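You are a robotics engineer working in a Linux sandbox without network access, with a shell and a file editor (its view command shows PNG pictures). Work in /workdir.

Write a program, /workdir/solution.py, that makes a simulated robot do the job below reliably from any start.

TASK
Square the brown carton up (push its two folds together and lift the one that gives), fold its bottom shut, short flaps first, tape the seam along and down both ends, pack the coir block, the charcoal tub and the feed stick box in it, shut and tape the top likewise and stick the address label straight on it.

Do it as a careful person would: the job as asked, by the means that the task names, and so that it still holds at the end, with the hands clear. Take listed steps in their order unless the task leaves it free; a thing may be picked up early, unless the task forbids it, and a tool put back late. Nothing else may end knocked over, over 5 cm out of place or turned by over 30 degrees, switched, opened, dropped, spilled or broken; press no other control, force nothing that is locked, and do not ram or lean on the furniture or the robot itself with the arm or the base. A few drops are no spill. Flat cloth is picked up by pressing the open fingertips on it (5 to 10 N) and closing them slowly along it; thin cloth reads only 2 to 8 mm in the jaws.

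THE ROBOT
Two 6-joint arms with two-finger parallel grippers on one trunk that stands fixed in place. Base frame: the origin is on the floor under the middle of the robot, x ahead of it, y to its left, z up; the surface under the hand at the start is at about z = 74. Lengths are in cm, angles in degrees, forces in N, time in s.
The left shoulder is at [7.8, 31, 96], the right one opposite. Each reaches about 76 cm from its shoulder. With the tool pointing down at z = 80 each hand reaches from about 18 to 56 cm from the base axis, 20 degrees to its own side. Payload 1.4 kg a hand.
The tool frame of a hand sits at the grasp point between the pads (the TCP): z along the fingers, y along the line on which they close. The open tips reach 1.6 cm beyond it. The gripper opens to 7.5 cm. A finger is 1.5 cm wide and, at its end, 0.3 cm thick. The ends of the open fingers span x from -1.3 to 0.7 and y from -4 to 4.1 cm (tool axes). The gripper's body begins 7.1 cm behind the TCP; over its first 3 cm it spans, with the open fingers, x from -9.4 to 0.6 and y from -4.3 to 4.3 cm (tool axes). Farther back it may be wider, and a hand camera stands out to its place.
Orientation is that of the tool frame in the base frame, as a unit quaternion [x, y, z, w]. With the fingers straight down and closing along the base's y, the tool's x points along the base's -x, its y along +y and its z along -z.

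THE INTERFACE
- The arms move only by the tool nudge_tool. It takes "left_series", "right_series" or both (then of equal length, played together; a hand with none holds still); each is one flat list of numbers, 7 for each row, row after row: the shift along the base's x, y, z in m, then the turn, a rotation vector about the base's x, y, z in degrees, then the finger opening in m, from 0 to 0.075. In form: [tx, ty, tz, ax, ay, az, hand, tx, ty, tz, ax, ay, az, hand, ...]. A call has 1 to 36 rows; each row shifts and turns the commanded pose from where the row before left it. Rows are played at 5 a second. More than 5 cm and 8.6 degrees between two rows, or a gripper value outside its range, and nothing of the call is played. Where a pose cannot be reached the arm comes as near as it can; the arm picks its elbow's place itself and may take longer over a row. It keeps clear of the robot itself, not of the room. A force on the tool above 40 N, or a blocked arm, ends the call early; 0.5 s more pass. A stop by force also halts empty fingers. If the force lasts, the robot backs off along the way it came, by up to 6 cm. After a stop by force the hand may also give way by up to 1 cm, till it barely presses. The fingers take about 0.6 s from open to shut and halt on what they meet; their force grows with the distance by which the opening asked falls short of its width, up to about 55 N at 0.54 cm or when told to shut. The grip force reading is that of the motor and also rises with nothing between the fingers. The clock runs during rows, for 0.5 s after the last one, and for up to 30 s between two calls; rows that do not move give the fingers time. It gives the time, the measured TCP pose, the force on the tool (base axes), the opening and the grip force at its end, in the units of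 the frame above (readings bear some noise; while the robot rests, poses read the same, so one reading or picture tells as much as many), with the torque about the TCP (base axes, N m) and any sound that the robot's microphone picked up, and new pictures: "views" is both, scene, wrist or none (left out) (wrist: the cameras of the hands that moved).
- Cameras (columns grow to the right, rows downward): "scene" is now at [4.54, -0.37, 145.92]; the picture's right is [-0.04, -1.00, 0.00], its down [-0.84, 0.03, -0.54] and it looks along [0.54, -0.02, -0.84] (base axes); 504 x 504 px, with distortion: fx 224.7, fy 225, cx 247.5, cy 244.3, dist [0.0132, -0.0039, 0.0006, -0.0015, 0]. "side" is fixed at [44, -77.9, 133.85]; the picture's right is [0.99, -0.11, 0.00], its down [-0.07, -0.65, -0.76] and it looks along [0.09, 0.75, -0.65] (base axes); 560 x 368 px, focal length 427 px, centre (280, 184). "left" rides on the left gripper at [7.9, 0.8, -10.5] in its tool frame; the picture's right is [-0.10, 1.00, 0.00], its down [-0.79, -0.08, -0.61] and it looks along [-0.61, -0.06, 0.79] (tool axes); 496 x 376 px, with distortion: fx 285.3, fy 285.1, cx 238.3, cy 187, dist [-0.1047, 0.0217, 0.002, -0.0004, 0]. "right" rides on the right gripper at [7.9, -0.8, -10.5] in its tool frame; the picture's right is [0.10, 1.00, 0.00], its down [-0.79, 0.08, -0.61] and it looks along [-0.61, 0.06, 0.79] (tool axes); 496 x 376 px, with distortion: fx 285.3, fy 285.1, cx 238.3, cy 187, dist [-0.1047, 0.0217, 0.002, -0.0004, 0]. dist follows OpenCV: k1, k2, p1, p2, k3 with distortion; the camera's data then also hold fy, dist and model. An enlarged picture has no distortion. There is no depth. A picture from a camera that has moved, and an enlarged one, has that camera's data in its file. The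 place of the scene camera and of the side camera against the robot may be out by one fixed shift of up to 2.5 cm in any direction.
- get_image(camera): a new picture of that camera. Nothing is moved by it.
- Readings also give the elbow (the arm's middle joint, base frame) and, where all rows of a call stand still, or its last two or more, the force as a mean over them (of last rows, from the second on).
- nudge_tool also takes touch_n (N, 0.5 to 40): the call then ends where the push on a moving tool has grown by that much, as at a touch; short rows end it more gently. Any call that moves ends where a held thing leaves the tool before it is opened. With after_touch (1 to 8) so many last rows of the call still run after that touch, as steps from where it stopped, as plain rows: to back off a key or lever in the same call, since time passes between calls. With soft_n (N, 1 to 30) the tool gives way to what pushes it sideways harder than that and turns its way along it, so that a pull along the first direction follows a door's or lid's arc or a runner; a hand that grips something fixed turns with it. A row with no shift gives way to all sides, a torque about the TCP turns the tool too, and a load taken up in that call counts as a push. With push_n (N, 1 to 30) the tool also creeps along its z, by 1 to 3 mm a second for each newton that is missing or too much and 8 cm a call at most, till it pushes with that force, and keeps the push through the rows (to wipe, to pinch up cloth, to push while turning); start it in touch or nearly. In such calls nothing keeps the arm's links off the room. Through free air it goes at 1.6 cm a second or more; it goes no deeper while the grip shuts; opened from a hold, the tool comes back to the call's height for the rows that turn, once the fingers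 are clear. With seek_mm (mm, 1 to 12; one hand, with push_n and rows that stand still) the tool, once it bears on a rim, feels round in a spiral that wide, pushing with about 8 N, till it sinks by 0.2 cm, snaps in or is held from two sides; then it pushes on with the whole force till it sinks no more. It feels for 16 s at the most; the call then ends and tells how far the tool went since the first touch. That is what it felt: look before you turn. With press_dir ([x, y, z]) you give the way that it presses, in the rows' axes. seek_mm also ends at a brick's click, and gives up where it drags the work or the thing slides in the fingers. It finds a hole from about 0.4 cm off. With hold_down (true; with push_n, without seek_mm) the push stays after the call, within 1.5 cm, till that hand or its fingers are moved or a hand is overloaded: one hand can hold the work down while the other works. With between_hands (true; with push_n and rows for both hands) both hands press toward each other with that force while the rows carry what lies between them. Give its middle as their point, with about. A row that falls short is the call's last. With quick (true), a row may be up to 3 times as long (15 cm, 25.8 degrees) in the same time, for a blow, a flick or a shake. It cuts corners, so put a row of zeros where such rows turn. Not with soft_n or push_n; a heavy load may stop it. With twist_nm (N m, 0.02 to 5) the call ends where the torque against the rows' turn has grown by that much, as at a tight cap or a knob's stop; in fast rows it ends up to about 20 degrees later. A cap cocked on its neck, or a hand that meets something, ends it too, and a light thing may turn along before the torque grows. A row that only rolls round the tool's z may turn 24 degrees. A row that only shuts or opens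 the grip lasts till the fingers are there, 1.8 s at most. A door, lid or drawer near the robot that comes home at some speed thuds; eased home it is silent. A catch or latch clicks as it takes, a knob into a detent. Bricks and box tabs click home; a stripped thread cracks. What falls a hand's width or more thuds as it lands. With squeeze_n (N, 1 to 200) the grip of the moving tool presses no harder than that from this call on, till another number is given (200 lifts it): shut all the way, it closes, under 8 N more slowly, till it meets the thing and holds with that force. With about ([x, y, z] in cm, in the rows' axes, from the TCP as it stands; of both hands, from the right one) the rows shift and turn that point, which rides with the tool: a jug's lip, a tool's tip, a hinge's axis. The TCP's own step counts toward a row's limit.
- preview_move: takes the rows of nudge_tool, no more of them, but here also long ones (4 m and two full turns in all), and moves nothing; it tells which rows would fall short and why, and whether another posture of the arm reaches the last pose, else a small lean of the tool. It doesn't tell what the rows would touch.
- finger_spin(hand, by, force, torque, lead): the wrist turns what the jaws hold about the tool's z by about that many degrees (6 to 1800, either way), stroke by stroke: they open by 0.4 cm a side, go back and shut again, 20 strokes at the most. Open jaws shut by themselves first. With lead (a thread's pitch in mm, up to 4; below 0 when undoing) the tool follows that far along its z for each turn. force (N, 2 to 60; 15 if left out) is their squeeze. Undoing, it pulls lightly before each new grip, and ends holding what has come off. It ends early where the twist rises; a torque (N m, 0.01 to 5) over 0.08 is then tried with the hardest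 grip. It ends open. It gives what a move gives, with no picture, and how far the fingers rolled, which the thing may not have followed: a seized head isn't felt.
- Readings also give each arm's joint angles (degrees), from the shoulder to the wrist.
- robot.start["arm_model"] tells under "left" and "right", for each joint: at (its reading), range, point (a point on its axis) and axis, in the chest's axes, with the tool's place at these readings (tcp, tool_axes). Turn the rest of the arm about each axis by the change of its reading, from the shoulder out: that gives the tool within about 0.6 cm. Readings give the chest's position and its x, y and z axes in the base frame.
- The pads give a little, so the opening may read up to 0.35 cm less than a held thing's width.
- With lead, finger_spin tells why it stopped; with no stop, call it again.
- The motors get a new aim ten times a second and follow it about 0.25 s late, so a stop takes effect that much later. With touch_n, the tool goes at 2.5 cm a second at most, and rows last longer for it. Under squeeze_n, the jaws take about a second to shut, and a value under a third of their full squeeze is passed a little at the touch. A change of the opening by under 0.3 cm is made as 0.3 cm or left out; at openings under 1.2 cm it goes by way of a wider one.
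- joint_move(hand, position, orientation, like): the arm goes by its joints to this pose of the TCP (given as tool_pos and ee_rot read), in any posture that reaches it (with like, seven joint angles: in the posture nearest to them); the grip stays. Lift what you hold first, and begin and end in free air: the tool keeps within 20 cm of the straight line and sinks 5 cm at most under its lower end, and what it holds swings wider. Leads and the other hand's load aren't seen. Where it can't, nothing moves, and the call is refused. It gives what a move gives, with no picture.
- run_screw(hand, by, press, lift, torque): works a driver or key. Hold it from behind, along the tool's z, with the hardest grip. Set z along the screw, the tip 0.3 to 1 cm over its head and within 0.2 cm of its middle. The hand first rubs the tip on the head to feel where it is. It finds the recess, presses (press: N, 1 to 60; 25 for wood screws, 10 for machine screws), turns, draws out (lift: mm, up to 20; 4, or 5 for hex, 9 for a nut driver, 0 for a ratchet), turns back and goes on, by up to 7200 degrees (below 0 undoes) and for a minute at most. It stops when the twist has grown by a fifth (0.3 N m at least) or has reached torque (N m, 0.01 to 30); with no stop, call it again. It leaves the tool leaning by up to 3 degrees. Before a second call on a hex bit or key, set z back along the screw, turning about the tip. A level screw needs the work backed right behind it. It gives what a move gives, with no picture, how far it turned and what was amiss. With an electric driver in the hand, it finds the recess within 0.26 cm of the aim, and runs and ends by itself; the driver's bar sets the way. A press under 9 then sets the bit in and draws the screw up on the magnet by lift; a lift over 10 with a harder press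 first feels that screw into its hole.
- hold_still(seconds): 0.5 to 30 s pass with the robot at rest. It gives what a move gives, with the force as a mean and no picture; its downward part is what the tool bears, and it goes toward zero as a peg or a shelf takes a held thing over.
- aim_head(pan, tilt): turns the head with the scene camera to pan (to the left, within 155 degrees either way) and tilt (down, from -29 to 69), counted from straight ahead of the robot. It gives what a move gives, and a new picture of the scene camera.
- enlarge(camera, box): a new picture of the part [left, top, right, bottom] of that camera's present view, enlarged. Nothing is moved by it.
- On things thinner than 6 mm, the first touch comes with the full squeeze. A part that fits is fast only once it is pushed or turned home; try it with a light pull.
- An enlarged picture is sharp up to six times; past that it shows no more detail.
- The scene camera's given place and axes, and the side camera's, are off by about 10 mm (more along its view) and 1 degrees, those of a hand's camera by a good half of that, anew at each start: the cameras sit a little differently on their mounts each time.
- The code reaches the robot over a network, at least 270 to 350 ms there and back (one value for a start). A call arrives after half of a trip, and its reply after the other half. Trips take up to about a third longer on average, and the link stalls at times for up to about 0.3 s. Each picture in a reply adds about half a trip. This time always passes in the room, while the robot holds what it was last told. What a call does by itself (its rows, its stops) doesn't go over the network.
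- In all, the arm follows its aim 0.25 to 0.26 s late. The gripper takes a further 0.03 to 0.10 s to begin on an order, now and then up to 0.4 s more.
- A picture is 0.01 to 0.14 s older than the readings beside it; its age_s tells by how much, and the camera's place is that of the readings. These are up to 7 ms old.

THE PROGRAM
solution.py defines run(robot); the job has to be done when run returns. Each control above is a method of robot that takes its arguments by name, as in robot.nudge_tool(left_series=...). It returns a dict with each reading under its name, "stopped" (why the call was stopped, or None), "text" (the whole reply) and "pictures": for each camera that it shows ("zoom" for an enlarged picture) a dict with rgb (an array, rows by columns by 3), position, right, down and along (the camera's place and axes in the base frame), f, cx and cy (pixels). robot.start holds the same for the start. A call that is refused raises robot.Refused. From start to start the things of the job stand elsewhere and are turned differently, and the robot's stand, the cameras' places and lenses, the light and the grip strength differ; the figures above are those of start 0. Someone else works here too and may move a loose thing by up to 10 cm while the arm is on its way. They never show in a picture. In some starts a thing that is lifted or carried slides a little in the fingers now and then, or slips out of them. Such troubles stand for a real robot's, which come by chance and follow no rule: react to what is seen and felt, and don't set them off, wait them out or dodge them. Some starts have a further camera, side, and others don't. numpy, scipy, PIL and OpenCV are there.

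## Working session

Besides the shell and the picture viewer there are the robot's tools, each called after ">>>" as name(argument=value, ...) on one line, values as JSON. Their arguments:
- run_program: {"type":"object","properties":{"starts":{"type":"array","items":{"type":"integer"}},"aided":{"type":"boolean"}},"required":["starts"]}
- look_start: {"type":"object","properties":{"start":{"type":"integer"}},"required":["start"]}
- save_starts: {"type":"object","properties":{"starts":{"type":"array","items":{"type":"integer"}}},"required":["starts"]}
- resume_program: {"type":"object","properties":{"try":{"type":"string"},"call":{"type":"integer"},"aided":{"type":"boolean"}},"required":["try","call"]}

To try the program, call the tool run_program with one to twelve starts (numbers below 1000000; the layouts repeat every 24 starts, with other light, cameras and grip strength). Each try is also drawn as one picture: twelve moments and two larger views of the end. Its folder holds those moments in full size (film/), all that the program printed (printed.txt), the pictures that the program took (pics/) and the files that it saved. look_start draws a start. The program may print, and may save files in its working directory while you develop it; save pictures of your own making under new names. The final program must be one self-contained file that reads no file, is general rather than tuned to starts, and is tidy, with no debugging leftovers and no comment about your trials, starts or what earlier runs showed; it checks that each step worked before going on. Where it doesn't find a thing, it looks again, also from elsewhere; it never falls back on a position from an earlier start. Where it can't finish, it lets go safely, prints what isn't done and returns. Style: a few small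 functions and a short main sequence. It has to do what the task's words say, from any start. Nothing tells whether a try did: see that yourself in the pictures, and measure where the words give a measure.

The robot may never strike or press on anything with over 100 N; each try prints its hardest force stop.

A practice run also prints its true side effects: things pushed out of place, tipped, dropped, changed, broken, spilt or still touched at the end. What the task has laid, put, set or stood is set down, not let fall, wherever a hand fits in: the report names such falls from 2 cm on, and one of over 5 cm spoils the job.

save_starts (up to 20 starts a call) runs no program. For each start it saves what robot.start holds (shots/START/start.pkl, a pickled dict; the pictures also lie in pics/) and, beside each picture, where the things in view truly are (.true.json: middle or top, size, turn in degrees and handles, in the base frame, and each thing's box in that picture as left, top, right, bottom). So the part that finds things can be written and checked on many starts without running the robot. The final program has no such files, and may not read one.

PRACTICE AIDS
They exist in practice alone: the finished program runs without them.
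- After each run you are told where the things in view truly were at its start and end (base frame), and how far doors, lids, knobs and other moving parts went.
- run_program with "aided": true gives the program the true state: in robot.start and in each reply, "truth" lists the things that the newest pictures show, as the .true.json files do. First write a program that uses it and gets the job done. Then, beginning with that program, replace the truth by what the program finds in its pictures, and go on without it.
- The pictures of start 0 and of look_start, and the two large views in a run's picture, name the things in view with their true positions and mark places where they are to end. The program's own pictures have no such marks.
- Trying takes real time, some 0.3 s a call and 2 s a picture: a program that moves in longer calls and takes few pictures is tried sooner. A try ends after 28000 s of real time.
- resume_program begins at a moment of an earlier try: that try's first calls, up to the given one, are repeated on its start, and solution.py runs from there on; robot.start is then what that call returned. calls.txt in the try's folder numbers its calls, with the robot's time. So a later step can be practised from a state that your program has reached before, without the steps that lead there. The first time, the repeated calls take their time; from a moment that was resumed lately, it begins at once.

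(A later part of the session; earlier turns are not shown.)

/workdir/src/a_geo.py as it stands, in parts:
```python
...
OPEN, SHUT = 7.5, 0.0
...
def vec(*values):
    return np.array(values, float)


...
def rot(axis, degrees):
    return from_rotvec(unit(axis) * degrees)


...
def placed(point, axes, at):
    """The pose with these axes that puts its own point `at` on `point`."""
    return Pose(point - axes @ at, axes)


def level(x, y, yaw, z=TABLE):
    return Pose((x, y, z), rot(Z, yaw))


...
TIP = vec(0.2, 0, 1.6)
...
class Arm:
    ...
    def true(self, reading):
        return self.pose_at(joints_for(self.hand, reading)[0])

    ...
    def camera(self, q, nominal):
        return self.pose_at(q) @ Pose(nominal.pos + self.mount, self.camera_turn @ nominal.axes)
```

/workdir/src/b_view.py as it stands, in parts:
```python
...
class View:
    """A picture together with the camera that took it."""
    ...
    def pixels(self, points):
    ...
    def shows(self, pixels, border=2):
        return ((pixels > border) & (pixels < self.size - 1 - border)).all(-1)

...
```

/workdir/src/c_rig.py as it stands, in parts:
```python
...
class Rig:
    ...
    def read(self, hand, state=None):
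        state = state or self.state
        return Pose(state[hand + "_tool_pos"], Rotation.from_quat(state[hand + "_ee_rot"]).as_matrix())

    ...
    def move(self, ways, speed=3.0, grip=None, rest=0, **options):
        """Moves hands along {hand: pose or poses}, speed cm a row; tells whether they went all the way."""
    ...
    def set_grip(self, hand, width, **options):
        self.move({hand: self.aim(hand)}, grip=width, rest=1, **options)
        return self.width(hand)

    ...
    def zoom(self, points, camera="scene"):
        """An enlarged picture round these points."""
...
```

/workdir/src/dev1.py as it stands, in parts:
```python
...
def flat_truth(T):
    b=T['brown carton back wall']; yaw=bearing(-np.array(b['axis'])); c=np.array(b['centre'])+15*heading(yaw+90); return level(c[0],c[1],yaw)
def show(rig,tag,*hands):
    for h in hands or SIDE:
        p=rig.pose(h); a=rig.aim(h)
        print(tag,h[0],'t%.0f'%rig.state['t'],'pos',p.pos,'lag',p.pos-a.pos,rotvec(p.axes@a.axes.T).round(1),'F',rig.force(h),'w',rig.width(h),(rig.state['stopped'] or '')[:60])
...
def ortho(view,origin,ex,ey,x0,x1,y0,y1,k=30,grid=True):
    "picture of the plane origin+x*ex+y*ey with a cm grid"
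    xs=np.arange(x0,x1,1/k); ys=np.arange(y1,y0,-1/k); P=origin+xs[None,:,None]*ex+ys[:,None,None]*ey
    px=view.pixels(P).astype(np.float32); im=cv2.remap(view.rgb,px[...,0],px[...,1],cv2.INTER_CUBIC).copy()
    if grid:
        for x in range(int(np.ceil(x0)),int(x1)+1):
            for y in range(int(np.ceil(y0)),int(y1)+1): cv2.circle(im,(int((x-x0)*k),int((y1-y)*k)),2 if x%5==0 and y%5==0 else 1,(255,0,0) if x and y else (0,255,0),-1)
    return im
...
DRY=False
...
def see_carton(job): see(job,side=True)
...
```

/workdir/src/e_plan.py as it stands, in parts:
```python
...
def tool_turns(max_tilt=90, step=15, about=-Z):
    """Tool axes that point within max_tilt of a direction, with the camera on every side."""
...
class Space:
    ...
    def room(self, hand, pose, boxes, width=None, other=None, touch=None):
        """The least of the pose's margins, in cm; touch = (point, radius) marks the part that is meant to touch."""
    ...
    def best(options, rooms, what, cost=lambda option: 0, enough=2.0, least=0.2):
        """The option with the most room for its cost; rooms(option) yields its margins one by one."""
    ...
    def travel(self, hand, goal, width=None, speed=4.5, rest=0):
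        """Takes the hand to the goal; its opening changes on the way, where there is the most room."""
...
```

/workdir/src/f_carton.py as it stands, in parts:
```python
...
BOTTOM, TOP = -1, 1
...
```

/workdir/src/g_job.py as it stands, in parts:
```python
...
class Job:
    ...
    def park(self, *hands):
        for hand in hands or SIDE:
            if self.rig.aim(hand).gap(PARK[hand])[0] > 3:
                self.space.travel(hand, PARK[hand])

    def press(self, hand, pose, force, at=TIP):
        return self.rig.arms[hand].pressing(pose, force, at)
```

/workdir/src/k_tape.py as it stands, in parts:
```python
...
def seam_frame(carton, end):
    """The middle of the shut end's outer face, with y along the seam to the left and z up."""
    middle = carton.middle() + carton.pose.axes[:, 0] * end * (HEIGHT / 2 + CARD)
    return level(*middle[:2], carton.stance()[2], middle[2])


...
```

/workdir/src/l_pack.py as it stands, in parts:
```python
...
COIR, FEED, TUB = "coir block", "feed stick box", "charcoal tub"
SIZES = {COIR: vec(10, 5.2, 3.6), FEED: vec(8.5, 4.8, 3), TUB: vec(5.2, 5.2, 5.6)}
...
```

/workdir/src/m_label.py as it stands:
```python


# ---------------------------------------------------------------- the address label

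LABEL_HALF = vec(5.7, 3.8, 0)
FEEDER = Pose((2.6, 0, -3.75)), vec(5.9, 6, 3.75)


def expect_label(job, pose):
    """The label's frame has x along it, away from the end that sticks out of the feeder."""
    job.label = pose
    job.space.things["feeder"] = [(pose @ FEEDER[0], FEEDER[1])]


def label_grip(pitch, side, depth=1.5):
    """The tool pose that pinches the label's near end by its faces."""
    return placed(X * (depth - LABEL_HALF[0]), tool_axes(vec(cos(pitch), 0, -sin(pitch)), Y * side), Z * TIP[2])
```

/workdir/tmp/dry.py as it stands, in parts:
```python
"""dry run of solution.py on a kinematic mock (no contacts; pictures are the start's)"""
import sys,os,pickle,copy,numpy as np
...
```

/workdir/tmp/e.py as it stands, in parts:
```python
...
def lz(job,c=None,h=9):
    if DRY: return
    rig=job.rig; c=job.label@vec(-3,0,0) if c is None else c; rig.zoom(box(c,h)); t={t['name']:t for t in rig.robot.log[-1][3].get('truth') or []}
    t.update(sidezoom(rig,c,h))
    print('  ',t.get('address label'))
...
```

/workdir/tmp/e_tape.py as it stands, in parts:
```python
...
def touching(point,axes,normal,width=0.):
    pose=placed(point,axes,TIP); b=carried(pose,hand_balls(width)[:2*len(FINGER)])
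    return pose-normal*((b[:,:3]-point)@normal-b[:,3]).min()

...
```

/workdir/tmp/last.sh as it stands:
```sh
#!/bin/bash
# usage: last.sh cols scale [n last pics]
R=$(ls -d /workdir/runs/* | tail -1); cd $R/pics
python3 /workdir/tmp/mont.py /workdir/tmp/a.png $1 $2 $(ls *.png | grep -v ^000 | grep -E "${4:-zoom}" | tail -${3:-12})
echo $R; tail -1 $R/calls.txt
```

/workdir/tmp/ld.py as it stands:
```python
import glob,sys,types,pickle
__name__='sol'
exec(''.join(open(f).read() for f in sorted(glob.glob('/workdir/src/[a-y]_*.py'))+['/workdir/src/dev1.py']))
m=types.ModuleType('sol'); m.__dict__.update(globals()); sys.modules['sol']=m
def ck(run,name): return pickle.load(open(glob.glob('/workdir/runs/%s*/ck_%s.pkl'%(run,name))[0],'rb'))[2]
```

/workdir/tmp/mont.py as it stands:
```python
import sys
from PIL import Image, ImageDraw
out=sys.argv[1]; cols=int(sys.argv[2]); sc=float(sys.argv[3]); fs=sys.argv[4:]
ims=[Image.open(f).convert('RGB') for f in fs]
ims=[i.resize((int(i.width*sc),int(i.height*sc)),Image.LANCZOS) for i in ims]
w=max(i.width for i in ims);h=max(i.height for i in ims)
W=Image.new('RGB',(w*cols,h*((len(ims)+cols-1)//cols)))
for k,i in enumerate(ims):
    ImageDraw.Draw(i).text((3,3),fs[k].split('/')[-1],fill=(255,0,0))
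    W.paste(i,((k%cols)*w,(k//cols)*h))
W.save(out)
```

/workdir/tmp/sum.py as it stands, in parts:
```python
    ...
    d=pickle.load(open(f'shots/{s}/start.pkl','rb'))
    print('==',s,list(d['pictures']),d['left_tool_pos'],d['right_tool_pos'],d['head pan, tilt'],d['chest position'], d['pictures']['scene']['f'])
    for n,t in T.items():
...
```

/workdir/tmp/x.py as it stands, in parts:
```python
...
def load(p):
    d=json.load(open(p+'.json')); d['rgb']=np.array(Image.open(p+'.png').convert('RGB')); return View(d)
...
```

View /workdir/tmp/a.png

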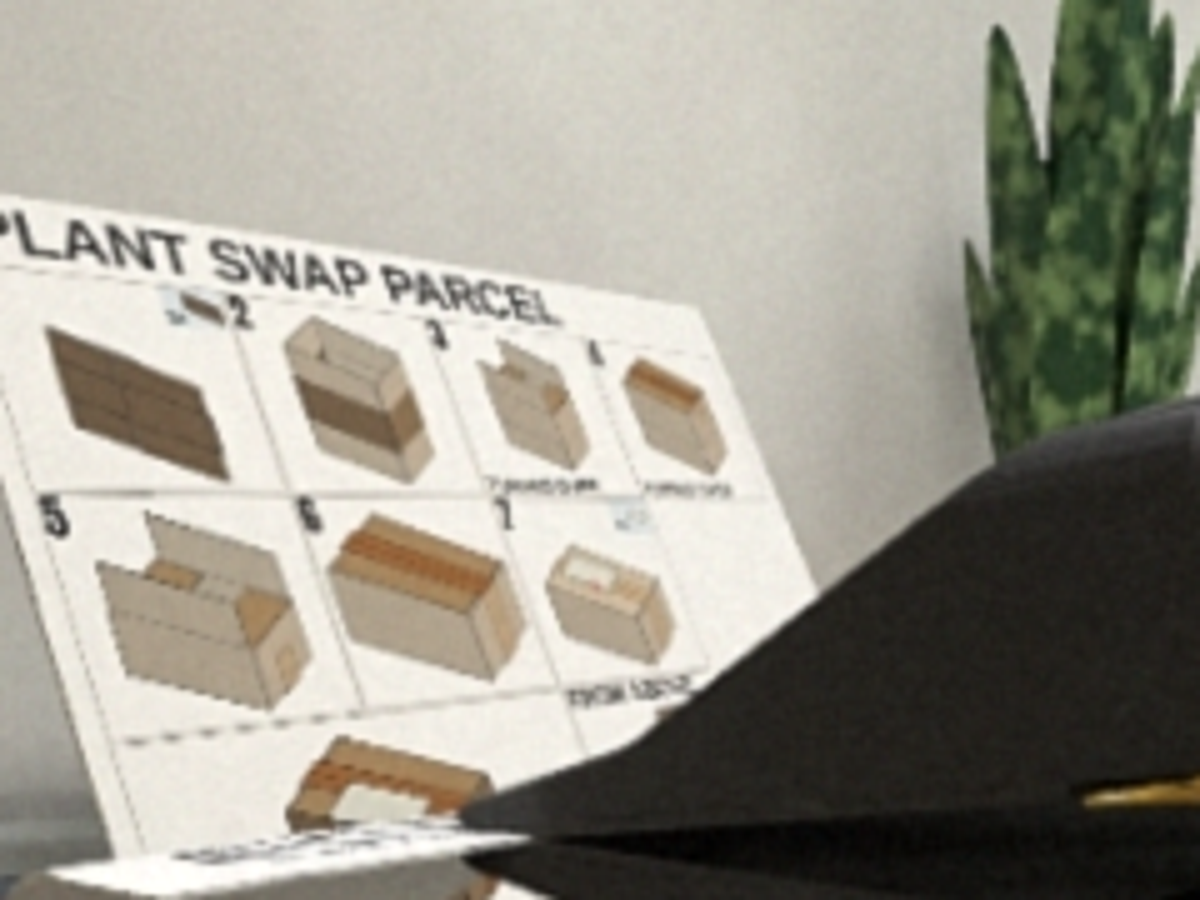

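```bash
cd /workdir && cat >> src/m_label.py <<'E'


def lay_label(job, side):
    """Lets the label's drooping end down on the top first, then the rest; gives the pose that holds it there."""
    rig, seam = job.rig, seam_frame(job.carton, TOP)
    axes = seam.axes @ rot(Z, -90) @ label_grip(20, side).axes
    way = [placed(seam @ vec(0, along, height), axes, Z * TIP[2])
           for along, height in ((5.7, 8), (5.7, 5.3), (6.5, 4), (7.2, 2.5), (7.5, 0.9))]
    job.space.travel("left", way[0], speed=3, rest=2)
    lz(job, seam.pos + Z * 2, 13)
    rig.move({"left": way[1:3]}, speed=0.6, rest=1)
    lz(job, seam.pos + Z * 2, 13)
    rig.move({"left": way[3:]}, speed=0.6, rest=1)
    lz(job, seam.pos + Z * 2, 13)
    return way[-1]


def rub_label(job, held):
    """The right fingertips hold the label down while the left ones slip out from under it, then rub it on."""
    rig, space, seam = job.rig, job.space, seam_frame(job.carton, TOP)
    at = lambda axes, across, along, height=0: touching(seam @ vec(across, along, height), axes, Z)
    boxes, left = space.boxes(), space.other("right")

    def rooms(axes):
        for across, along, other in ((0, 1, left), (-2.6, -1, None), (2.6, -1, None), (-2.6, 9, None), (2.6, 9, None)):
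            pose = at(axes, across, along)
            yield space.room("right", pose, boxes, SHUT, other, (pose @ TIP, 6))
    axes = space.best(tool_turns(36, 12), rooms, "rub the label on", lambda axes: 4 + 4 * axes[2, 2])
    pressed = lambda across, along: job.press("right", at(axes, across, along), -Z * 9)
    space.travel("right", at(axes, 0, 1, 3), width=SHUT)
    rig.move({"right": [at(axes, 0, 1), pressed(0, 1)]}, speed=0.6, rest=2)
    show(rig, 'press'); lz(job, seam.pos + Z * 2, 13)
    rig.set_grip("left", 1.2)
    rig.move({"left": [held + seam.axes @ vec(0, 5, 1.2), held + seam.axes @ vec(0, 9, 4)]}, speed=0.6)
    show(rig, 'out'); lz(job, seam.pos + Z * 2, 13)
    job.park("left")
    way = [pressed(0, 9), at(axes, 0, 9, 1.5)]
    for across in (-2.6, 0, 2.6):
        way += [at(axes, across, -1, 1.5), pressed(across, -1), pressed(across, 9), at(axes, across, 9, 1.5)]
    rig.move({"right": way + [way[-1] + Z * 3]}, speed=0.8)
    job.park("right")
    lz(job, seam.pos + Z * 2, 13)
E
cat >> tmp/e.py <<'E'
def llay(job):
    if not DRY: job.rig.zoom(np.array([(72,-12,80),(72,10,80),(80,0,100)]))
    see_carton(job); job.held=lay_label(job,job.lo[1])
def lrub(job): rub_label(job,job.held); see_carton(job)
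E
./m llay,lrub 068 ltake +v
```

```text
-- llay done, call 474, t 1222
   > rub the label on [(array([ 0.,  0., -1.]), array([-0.8, -0.6,  0. ]))] room 3.0 0s
press l t1226 pos [ 38.9  -13.75  86.03] lag [-0.  0.  0.] [ 0. -0. -0.] F [ 1.7 -1.2 -1.8] w 0.0 
press r t1226 pos [ 43.42 -20.23  85.41] lag [ 0.  0. -0.] [-0. -0. -0.] F [-0.3 -0.3  0.7] w 0.0 
out l t1230 pos [34.1  -6.14 90.03] lag [ 0. -0.  0.] [ 0. -0. -0.] F [ 1.7 -1.2 -1.8] w 1.2 
out r t1230 pos [ 43.42 -20.23  85.41] lag [ 0.  0. -0.] [-0. -0. -0.] F [-0.3 -0.3  0.7] w 0.0 
-- lrub done, call 484, t 1263

resume 068_start0 call 471
```

>>> resume_program(try="068_start0", call=471, aided=true)

```text
start 0: the program ran to its end; ended at 1285 s after 30 calls; force stops 0; side effects: none; picture: runs/069_start0/film.png
truly, at the start (base frame, cm): coir block middle [48.6, 3.6, 75.8], turned 7.0 degrees; brown carton inside top [40.8, -13.5, 81.8], turned -93.0 degrees; charcoal tub middle [68.4, -2.0, 76.8], turned -6.0 degrees; feed stick box middle [50.8, 15.9, 75.5], turned -97.0 degrees; address label middle [62.9, 12.0, 81.5], turned -83.0 degrees; brown carton back bottom flap middle [35.5, -28.2, 75.1], turned to 0.0 degrees (shut 90.0, open 0.0); brown carton front bottom flap middle [36.3, -13.2, 74.2], turned to 0.0 degrees (shut 90.0, open 0.0); brown carton right bottom flap middle [35.7, -31.7, 74.4], turned to -0.0 degrees (shut 90.0, open 0.0); brown carton left bottom flap middle [36.9, -9.7, 74.8], turned to 0.0 degrees (shut 90.0, open 0.0); brown carton back wall middle [44.4, -28.7, 75.1], turned to 178.0 degrees (shut 90.0, open 0.0); brown carton right wall middle [44.1, -32.2, 74.4], turned to 2.0 degrees (shut 90.0, open 0.0); brown carton left wall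 middle [45.4, -10.2, 74.8], turned to 2.0 degrees (shut 90.0, open 0.0); brown carton back top flap middle [53.2, -29.2, 75.1], turned to 0.0 degrees (shut 90.0, open 0.0); brown carton front top flap middle [54.1, -14.2, 74.2], turned to 0.0 degrees (shut 90.0, open 0.0); brown carton left top flap middle [53.9, -10.7, 74.8], turned to 0.0 degrees (shut 90.0, open 0.0); green tape gun middle [46.9, -49.0, 76.9], turned 5.0 degrees
truly, at the end (base frame, cm): brown carton middle [39.5, -0.3, 79.2], turned -58.0 degrees; address label middle [31.5, -1.7, 84.5], turned -148.0 degrees; green tape gun middle [46.1, -49.4, 76.9], turned 5.0 degrees; brown carton right top flap middle [36.9, -10.7, 83.9], turned to 90.0 degrees (shut 90.0, open 0.0); brown carton right wall middle [38.9, -13.9, 79.2], turned to 89.8 degrees (shut 90.0, open 0.0); brown carton back top flap middle [29.7, -6.5, 84.3], turned to 90.2 degrees (shut 90.0, open 0.0); brown carton back wall middle [26.5, -8.5, 79.2], turned to 90.2 degrees (shut 90.0, open 0.0); brown carton left wall middle [27.0, 5.0, 79.2], turned to 89.8 degrees (shut 90.0, open 0.0); brown carton left top flap middle [29.1, 1.8, 83.9], turned to 90.0 degrees (shut 90.0, open 0.0); brown carton front top flap middle [36.2, -2.3, 84.3], turned to 90.3 degrees (shut 90.0, open 0.0)
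truly, parts that move: brown carton back bottom flap turns from 90 (shut) to 0 (open) degrees: 0 at the start, 0 to 0 on the way, 0 at the end; brown carton front bottom flap turns from 90 (shut) to 0 (open) degrees: 0 at the start, 0 to 0 on the way, 0 at the end; brown carton right bottom flap turns from 90 (shut) to 0 (open) degrees: -0 at the start, -0 to -0 on the way, -0 at the end; brown carton left bottom flap turns from 90 (shut) to 0 (open) degrees: 0 at the start, 0 to 89.7 on the way, 89.7 at the end; brown carton back wall turns from 90 (shut) to 0 (open) degrees: 178 at the start, 90.2 to 178 on the way, 90.2 at the end; brown carton right wall turns from 90 (shut) to 0 (open) degrees: 2 at the start, 2 to 89.8 on the way, 89.8 at the end; brown carton left wall turns from 90 (shut) to 0 (open) degrees: 2 at the start, 2 to 89.8 on the way, 89.8 at the end; brown carton back top flap turns from 90 (shut) to 0 (open) degrees: 0 at the start, 0 to 90.3 on the way, 90.2 at the end
    carton [ 43.7 -21.3  31.9 269.9] roll 0 z -0.3 ang 89.8 bb=90 fb=90 lb=90 rb=90 bt=90 ft=90 lt=90 rt=90
   {'name': 'address label', 'centre': [42.9, -19.3, 90.1], 'size': [7.6, 11.4, 0.0], 'yaw': -148.0, 'tilt': 35, 'foot_top_z': [87.1, 93.2]}
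   {'name': 'address label', 'centre': [42.6, -19.0, 86.9], 'size': [7.6, 11.4, 0.0], 'yaw': -148.0, 'tilt': 27, 'foot_top_z': [84.4, 89.3]}
   {'name': 'address label', 'centre': [42.3, -18.7, 85.3], 'size': [7.6, 11.4, 0.0], 'yaw': -149.0, 'tilt': 3, 'foot_top_z': [84.5, 86.2]}
-- llay done, call 483, t 1229
   > rub the label on [(array([ 0.,  0., -1.]), array([-0.8, -0.6,  0. ]))] room 3.0 0s
press l t1237 pos [ 38.93 -13.8   86.21] lag [ 0.04 -0.11  0.23] [-0.1 -0.  -0.6] F [ 1.2 -1.3  0.2] w 0.02 
press r t1237 pos [ 43.01 -20.51  85.91] lag [-0.35 -0.32  0.55] [-0.5 -0.3 -0.3] F [ 3.1  0.5 17.2] w 0.0 
   {'name': 'address label', 'centre': [42.3, -18.7, 85.3], 'size': [7.6, 11.4, 0.0], 'yaw': -149.0, 'tilt': 4, 'foot_top_z': [84.4, 86.2]}
out l t1244 pos [34.06 -6.09 90.18] lag [-0.06 -0.04  0.2 ] [ 0.   0.3 -0.7] F [ 0.9 -0.7 -2.4] w 1.22 
out r t1244 pos [ 43.   -20.53  85.9 ] lag [-0.36 -0.34  0.54] [-0.5 -0.3 -0.3] F [ 0.7  2.2 15.7] w 0.0 
   {'name': 'address label', 'centre': [42.2, -18.6, 84.6], 'size': [7.6, 11.4, 0.0], 'yaw': -149.0, 'tilt': 4, 'foot_top_z': [84.4, 84.8]}
   {'name': 'address label', 'centre': [31.5, -1.7, 84.5], 'size': [7.6, 11.4, 0.0], 'yaw': -148.0, 'tilt': 1, 'foot_top_z': [84.5, 84.6]}
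    carton [ 33.   -4.4  32.1 270. ] roll -0 z -0.3 ang 89.8 bb=90 fb=90 lb=90 rb=90 bt=90 ft=90 lt=90 rt=90
-- lrub done, call 501, t 1283
```

```bash
cd /workdir && tmp/last.sh 5 0.55 20 'zoom'
```

```text
/workdir/runs/069_start0
501 1284.6 s enlarge
```

View /workdir/tmp/a.png

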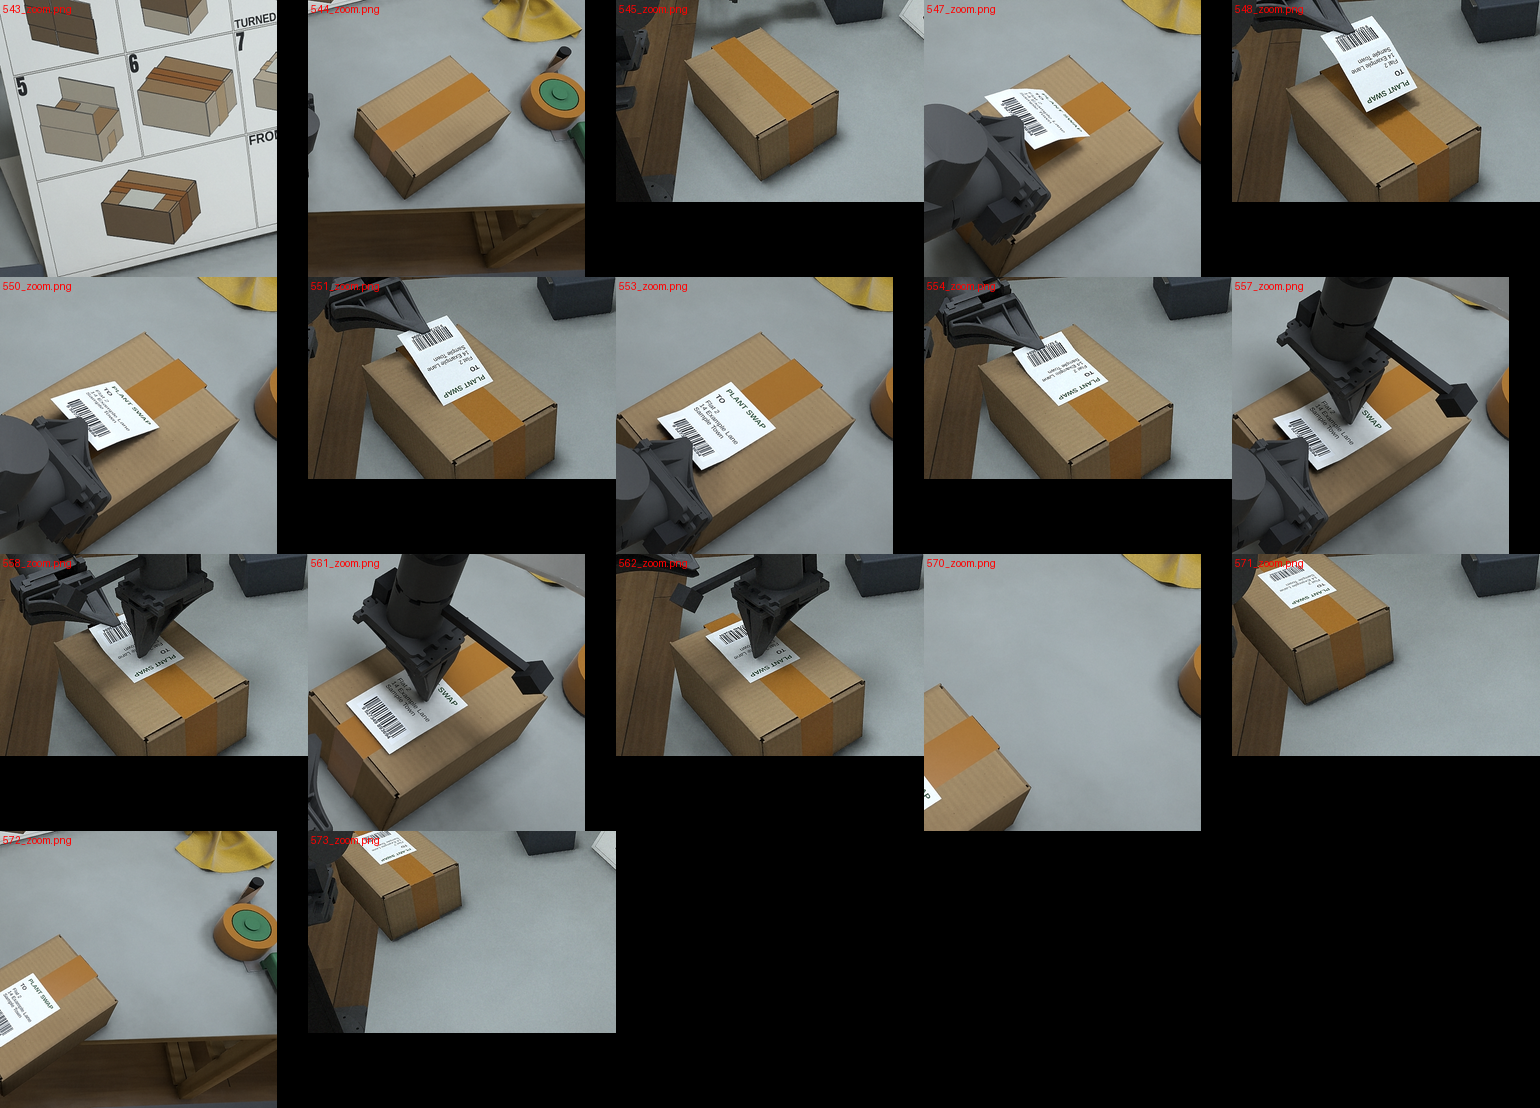

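```bash
cd /workdir && cat > tmp/lay.py <<'E'
exec(open('/workdir/tmp/ld.py').read())
import json
def truth(s):
    t={}
    for f in glob.glob(f'/workdir/shots/{s}/pics/*.true.json'):
        d=json.load(open(f)); d=d if isinstance(d,list) else d.get('things',d)
        for x in d: t[x['name']]=x
    return t
def start(s): return pickle.load(open(f'/workdir/shots/{s}/start.pkl','rb'))
E
cat > tmp/t1.py <<'E'
exec(open('/workdir/tmp/lay.py').read())
ims=[]
for s in range(24):
    t=truth(s); S=start(s); v=View(S['pictures']['scene']); F=flat_truth(t)
    g=t.get('green tape gun')
    print(s,F,t['brown carton back wall']['now'],'gun',g and (g['centre'][:2],g['yaw']),*[(n[:4],t[n]['centre'][:2]) for n in SIZES if n in t],S['head pan, tilt'],v.camera.pos)
    im=ortho(v,vec(0,0,74),-Y,X,-45,80,10,100,k=2.6,grid=False); cv2.putText(im,str(s),(5,20),0,.7,(255,0,0),2); ims.append(im)
cv2.imwrite('tmp/a.png',np.vstack([np.hstack(ims[i:i+5]+[ims[0]*0]*(5-len(ims[i:i+5]))) for i in range(0,24,5)])[...,::-1])
E
python tmp/t1.py
```

```text
0 P(45.3,-13.7,74.0;-3) 178.0 gun ([46.9, -49.0], 5.0) ('coir', [48.6, 3.6]) ('feed', [50.8, 15.9]) ('char', [68.4, -2.0]) [-2.3, 57.2] [  4.54  -0.37 145.92]
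1 P(43.0,-14.5,74.0;0) 178.0 gun None ('coir', [34.0, 3.0]) ('feed', [45.6, 13.3]) ('char', [35.0, 15.2]) [-5.0, 56.8] [  4.58  -0.8  145.99]
2 P(37.1,-8.8,74.0;-2) 178.0 gun ([46.0, -42.6], 12.0) ('coir', [41.0, 13.5]) ('feed', [41.8, 24.5]) ('char', [29.3, 18.8]) [-0.1, 56.0] [  4.75  -0.02 146.11]
3 P(46.3,-4.6,74.0;3) 178.0 gun ([52.3, -37.1], 1.0) ('coir', [38.6, 15.2]) ('feed', [48.1, 13.1]) ('char', [47.3, 23.6]) [3.9, 52.6] [  5.26   0.68 146.68]
4 P(45.4,-17.8,74.0;-2) 178.0 gun None ('coir', [42.1, -0.2]) ('feed', [37.6, 9.6]) ('char', [29.0, 8.7]) [-13.6, 62.2] [  3.44  -1.95 145.16]
5 P(37.6,-7.4,74.0;23) 178.0 gun None ('coir', [28.6, 10.7]) ('feed', [33.9, 21.9]) ('char', [39.5, 10.3]) [4.4, 60.9] [  3.88   0.65 145.35]
6 P(43.1,-13.5,74.0;2) 178.0 gun None ('coir', [29.7, 1.2]) ('feed', [34.6, 10.5]) ('char', [24.5, 14.3]) [-3.8, 62.9] [  3.54  -0.54 145.06]
7 P(44.2,-25.7,74.0;37) 178.0 gun ([50.4, -61.2], -1.0) ('coir', [39.1, -5.4]) ('feed', [50.8, -1.6]) ('char', [40.9, 2.3]) [-20.8, 49.5] [  5.08  -3.67 147.23]
8 P(40.7,-21.9,74.0;21) 178.0 gun ([48.8, -59.1], 10.0) ('coir', [37.4, 1.9]) ('feed', [49.1, 7.5]) ('char', [50.0, -3.5]) [-18.8, 59.5] [  3.7   -2.82 145.56]
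9 P(33.4,-18.0,74.0;23) 178.0 gun ([40.9, -51.7], -11.0) ('coir', [27.6, 2.9]) ('feed', [39.4, 15.5]) ('char', [38.4, 6.5]) [-2.5, 68.2] [  2.55  -0.3  144.35]
10 P(38.0,-12.9,74.0;-7) 178.0 gun ([45.7, -46.8], 6.0) ('coir', [34.0, 3.0]) ('feed', [46.1, 5.8]) ('char', [32.6, 13.4]) [-1.0, 59.1] [  4.21  -0.15 145.61]
11 P(37.3,-18.7,74.0;9) 178.0 gun ([45.2, -59.7], 5.0) ('coir', [40.1, -0.9]) ('feed', [41.3, 8.9]) ('char', [29.0, 4.2]) [-17.8, 64.3] [  2.93  -2.41 144.86]
12 P(49.7,-8.8,74.0;-30) 178.0 gun ([50.2, -45.0], 13.0) ('coir', [37.0, 11.8]) ('feed', [49.6, 18.5]) ('char', [35.7, 21.2]) [9.4, 61.9] [  3.61   1.36 145.19]
13 P(29.4,-17.4,74.0;10) 178.0 gun None ('coir', [27.7, 9.2]) ('feed', [40.2, 11.3]) ('char', [43.9, 0.4]) [-10.8, 62.9] [  3.41  -1.53 145.06]
14 P(38.9,-15.9,74.0;20) 178.0 gun ([45.3, -52.0], 8.0) ('coir', [31.7, 2.8]) ('feed', [45.1, 11.5]) ('char', [32.5, 16.0]) [-0.9, 59.8] [  4.1   -0.13 145.51]
15 P(43.0,-9.5,74.0;0) 178.0 gun None ('coir', [34.0, 8.0]) ('feed', [45.0, 12.5]) ('char', [30.6, 17.8]) [4.2, 59.5] [  4.13   0.64 145.56]
16 P(48.8,-15.9,74.0;10) 178.0 gun ([54.7, -48.6], 19.0) ('coir', [46.0, 2.6]) ('feed', [56.4, 12.0]) ('char', [43.9, 12.5]) [-1.1, 46.4] [  6.18  -0.21 147.8 ]
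17 P(33.6,-8.3,74.0;-26) 178.0 gun ([32.4, -44.3], 1.0) ('coir', [24.4, 11.3]) ('feed', [34.4, 12.4]) ('char', [22.7, 22.4]) [3.8, 64.9] [  3.16   0.52 144.78]
18 P(42.9,-15.6,74.0;26) 178.0 gun None ('coir', [34.7, 2.2]) ('feed', [46.4, 10.5]) ('char', [34.2, 13.3]) [-3.7, 68.5] [  2.49  -0.46 144.32]
19 P(42.1,-14.3,74.0;9) 178.0 gun None ('coir', [32.2, 3.7]) ('feed', [47.4, 9.9]) ('char', [33.3, 14.2]) [-10.1, 60.7] [  3.82  -1.51 145.39]
20 P(45.1,-15.0,74.0;16) 178.0 gun None ('coir', [43.3, 3.8]) ('feed', [53.7, 10.2]) ('char', [42.6, 12.6]) [-10.3, 57.8] [  4.31  -1.62 145.82]
21 P(53.0,-24.5,74.0;0) 178.0 gun None ('coir', [44.0, -7.0]) ('feed', [56.0, -6.4]) ('char', [38.4, 4.4]) [-27.3, 61.9] [  2.81  -3.82 145.21]
22 P(40.2,-20.9,74.0;6) 178.0 gun ([50.2, -55.0], 15.0) ('coir', [35.2, -0.3]) ('feed', [46.3, -1.5]) ('char', [37.1, 10.2]) [-16.0, 65.1] [  2.85  -2.13 144.75]
23 P(53.0,-24.0,74.0;5) 178.0 gun None ('coir', [48.5, -7.2]) ('feed', [53.8, 1.9]) ('char', [40.3, 1.4]) [-17.1, 55.5] [  4.41  -2.77 146.18]
```

View /workdir/tmp/a.png

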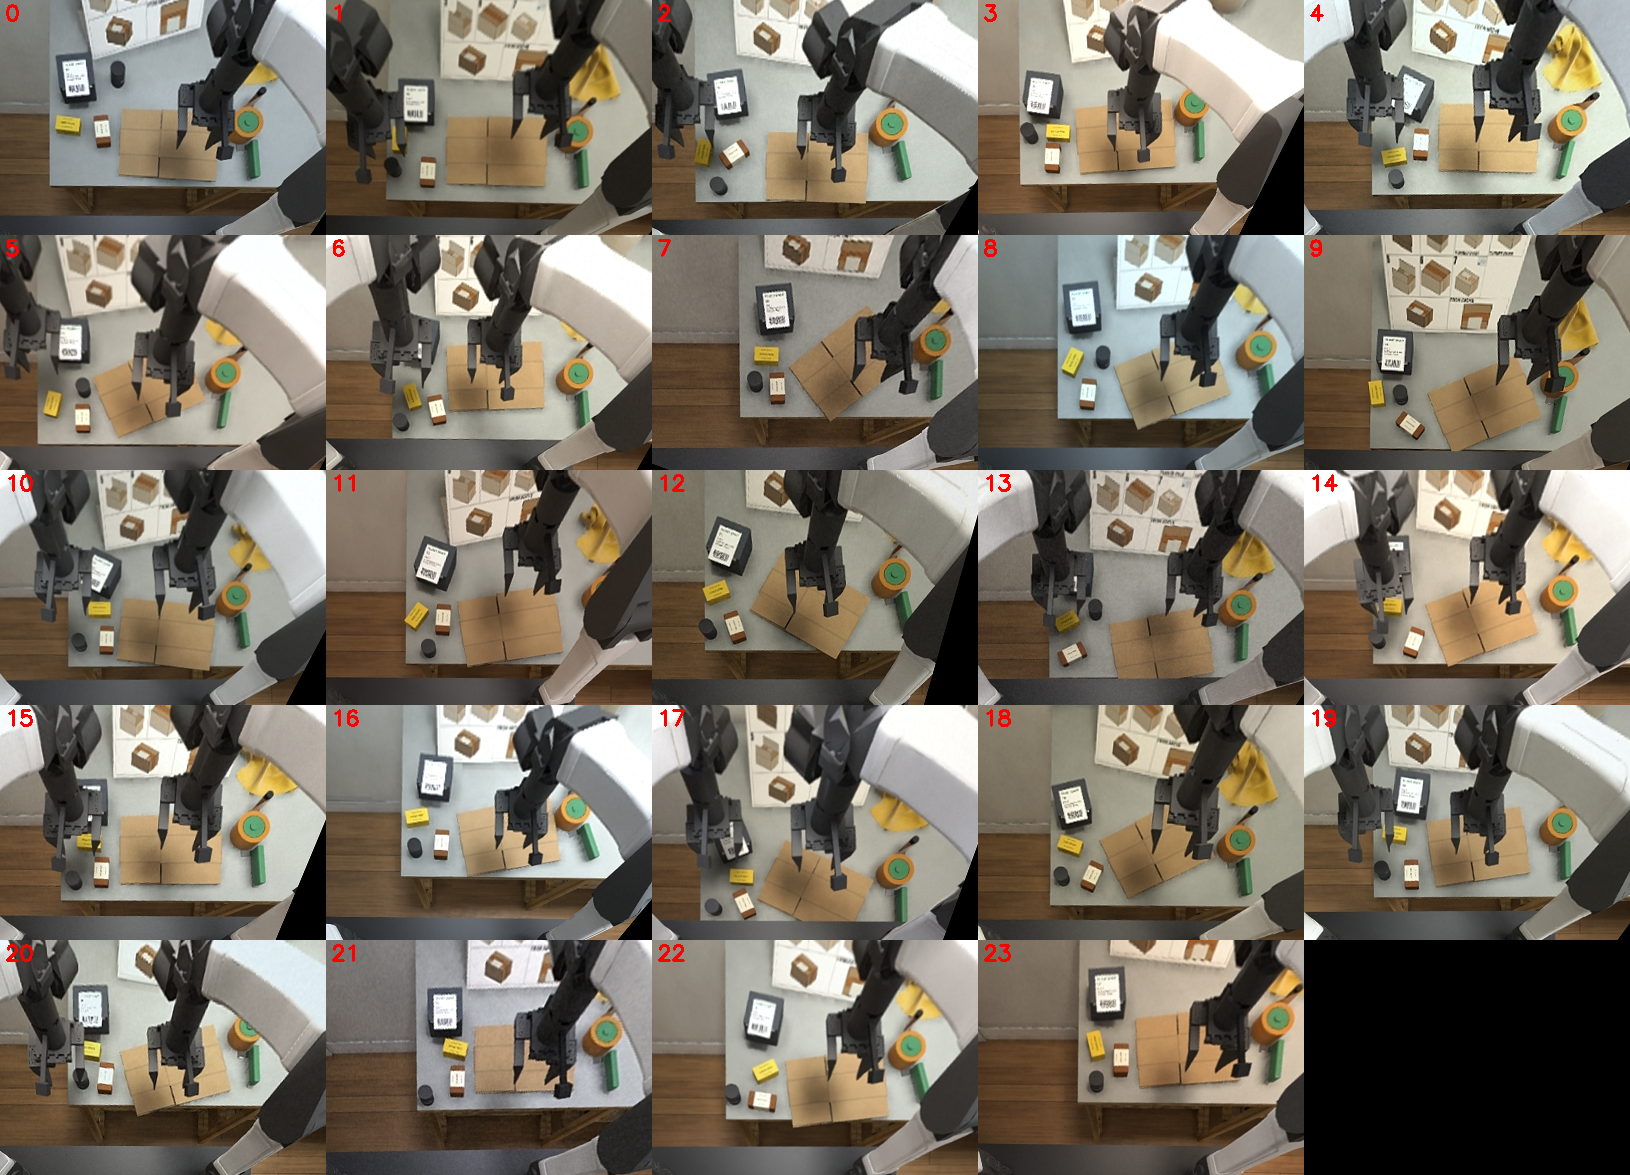

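```bash
cd /workdir && ls runs/062_start0/pics | head; ls runs/028_start0/pics runs/021_start0/pics | head -30; python tmp/mont.py tmp/a.png 3 1.0 $(ls runs/062_start0/pics/*zoom.png | head -1) $(ls runs/021_start0/pics/*zoom.png | head -1) runs/067_start0/film/11_1189s.png shots/9/pics/000_scene.png shots/9/pics/000_side.png shots/17/pics/000_side.png
```

```text
300_zoom.json
300_zoom.png
303_zoom.json
303_zoom.png
314_zoom.json
314_zoom.png
320_zoom.json
320_zoom.png
321_zoom.json
321_zoom.png
runs/021_start0/pics:
000_left.json
000_left.png
000_right.json
000_right.png
000_scene.json
000_scene.png
000_side.json
000_side.png
002_zoom.json
002_zoom.png
005_right.json
005_right.png
007_right.json
007_right.png
010_right.json
010_right.png
013_right.json
013_right.png
016_right.json
016_right.png
020_right.json
020_right.png
024_right.json
024_right.png
029_left.json
029_left.png
032_left.json
032_left.png
034_left.json
```

View /workdir/tmp/a.png

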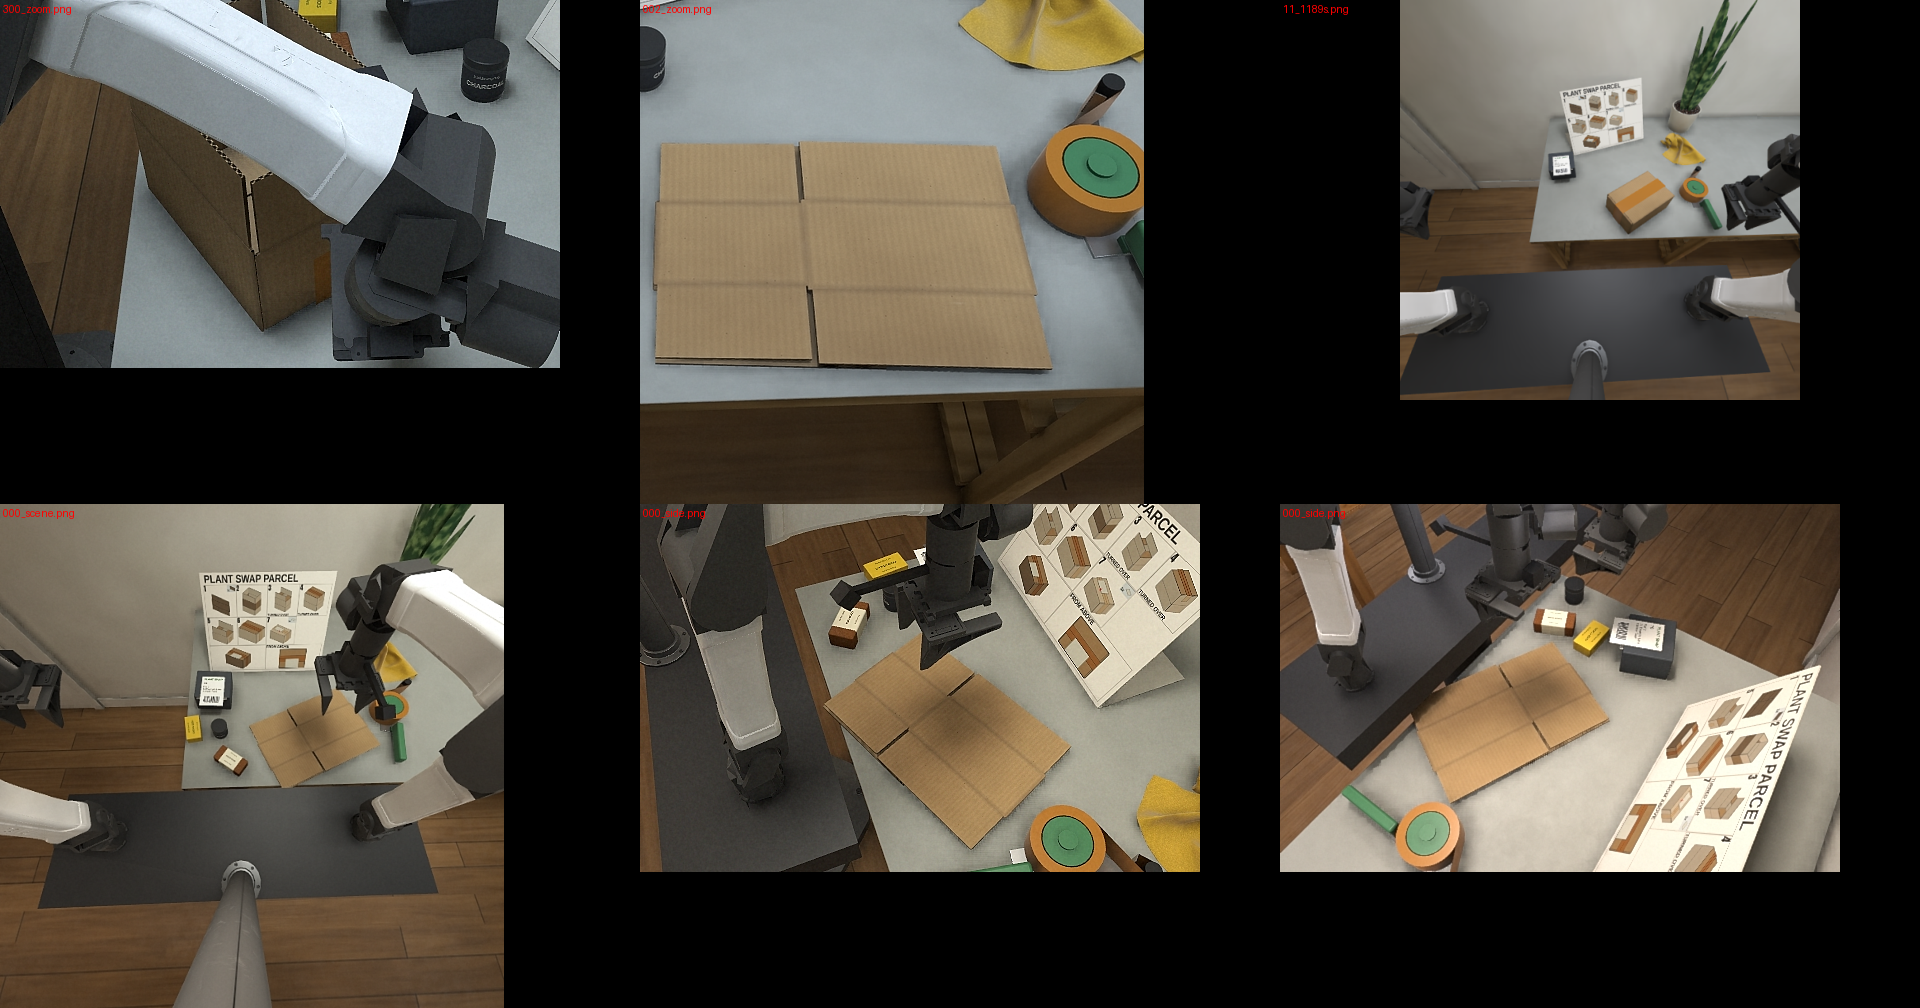

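```bash
cd /workdir && cat > tmp/t1.py <<'E'
exec(open('/workdir/tmp/lay.py').read())
def neutral(rgb):
    px=rgb[::3,::3].reshape(-1,3).astype(np.float32)+1
    px=px[(px.max(1)>0.55*np.percentile(px.max(1),95))&(px.max(1)<250)]
    sat=1-px.min(1)/px.max(1)
    return np.median(px[sat<=np.percentile(sat,35)],0)
def feat(c,w): l=np.log((np.array(c,float)+3)/(w+3)); return np.array([l[0]-l[1],l[1]-l[2],l[1]])
R={}
for s in range(24):
    t=truth(s); S=start(s); F=flat_truth(t)
    for cam in('scene','side'):
        v=View(S['pictures'][cam]); 
        P=np.array([(x,y,74) for x in range(38,56) for y in range(-40,8)]); px=v.pixels(P); px=px[v.shows(px)].astype(int); w=neutral(v.rgb[px[:,1],px[:,0]][None].repeat(3,1).repeat(3,0))
        if cam=='scene': print(s,w,neutral(v.rgb),end=' | ')
        def add(n,p):
            px=v.pixels(np.array(p,float))
            if v.shows(px): R.setdefault(n,[]).append(feat(v.rgb[int(px[1]+.5),int(px[0]+.5)],w))
        add('card',F@vec(-9,5,1))
        for n,o in ((COIR,(4.2,0,1.8)),(FEED,(3,1.5,1.5)),(TUB,(0,0,2.8))):
            if n in t:
                P=level(*t[n]['centre'][:2],t[n]['yaw'],t[n]['centre'][2]); add(n,P@vec(*o))
                if n==COIR: add('coirlabel',P@vec(1,1.5,1.8))
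        if 'green tape gun' in t:
            G=level(*t['green tape gun']['centre'][:2],t['green tape gun']['yaw']); add('hub',G@vec(3.75+2.2,.95,5.7)); add('roll',G@vec(3.75-4.7,.95,5.6)); add('handle',G@vec(-8,-1.7,4.6))
        L=level(*t['address label']['centre'][:2],t['address label']['yaw']+90,81.5); add('label',L@vec(-1.5,-2,0)); add('feeder',L@vec(7.2,0,0))
        add('floor',(20,45,0))
print()
for n,a in R.items(): print('%-15s'%n,len(a),*np.percentile(a,(10,50,90),axis=0).T)
print(truth(0)[COIR],truth(0)[TUB])
E
python tmp/t1.py
```

```text
0 [154.  149.  132.5] [166.  170.  169.5] | 1 [139.  135.  110.5] [175. 173. 156.] | 2 [188. 193. 186.] [195. 200. 193.] | 3 [179. 163. 130.] [207. 202. 185.] | 4 [179. 180. 155.] [202. 208. 197.] | 5 [184. 179. 166.] [186. 179. 165.] | 6 [168.  166.  146.5] [203. 201. 187.] | 7 [134. 130. 121.] [163. 158. 150.] | 8 [157. 173. 177.] [146. 157. 157.] | 9 [160. 160. 146.] [170. 169. 153.] | 10 [151. 153. 143.] [177. 178. 173.] | 11 [137. 131. 120.] [172. 165. 156.] | 12 [143. 137. 115.] [157. 156. 142.] | 13 [149.  148.5 140. ] [161. 158. 150.] | 14 [196. 184. 162.] [220. 210. 190.] | 15 [176. 171. 140.] [206. 208. 201.] | 16 [169. 176. 174.] [216. 221. 217.] | 17 [174.  172.  158.5] [170. 168. 162.] | 18 [148. 141. 121.] [168. 164. 146.] | 19 [156. 152. 134.] [186. 187. 176.] | 20 [178. 179. 164.] [205. 210. 201.] | 21 [150. 152. 156.] [181. 180. 181.] | 22 [182. 179. 162.] [197. 199. 189.] | 23 [157. 146. 129.] [186. 171. 152.] | 
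card            48 [0.11 0.19 0.22] [0.1  0.26 0.3 ] [-0.54 -0.34 -0.15]
coir block      48 [-0.03  0.26  0.45] [-0.06  0.15  0.5 ] [-1.45 -0.6   0.42]
coirlabel       48 [-0.07 -0.    0.04] [-0.14  0.01  0.1 ] [-0.59  0.32  0.47]
feed stick box  48 [-0.04  0.11  0.2 ] [0.03 0.9  1.33] [-0.92 -0.22  0.25]
charcoal tub    48 [-0.08 -0.02  0.03] [-0.26 -0.06  0.  ] [-1.43 -1.03 -0.62]
hub             26 [-0.58 -0.13  0.35] [0.02 0.29 0.75] [-0.83 -0.16 -0.03]
roll            26 [-0.28  0.13  0.33] [-0.01  0.33  0.68] [-1.53 -0.41 -0.  ]
handle          22 [-0.54 -0.33 -0.02] [-0.12  0.16  0.28] [-1.36 -0.29  0.17]
label           48 [-0.11 -0.03  0.02] [-0.23 -0.07 -0.02] [-1.07  0.23  0.49]
feeder          48 [-0.14 -0.04  0.  ] [-0.23 -0.09  0.01] [-1.04 -0.32  0.34]
floor           37 [-0.05 -0.01  0.16] [-0.17 -0.07  0.11] [-1.08 -0.86 -0.41]
{'name': 'coir block', 'centre': [48.6, 3.6, 75.8], 'size': [10.0, 5.2, 3.6], 'yaw': 7.0, 'tilt': 0, 'foot_top_z': [74.0, 77.6], 'box': [-29, 180, 40, 238]} {'name': 'charcoal tub', 'centre': [68.4, -2.0, 76.8], 'size': [5.2, 5.2, 5.6], 'yaw': -6.0, 'tilt': 0, 'foot_top_z': [74.0, 79.6], 'box': [12, 264, 43, 298]}
```

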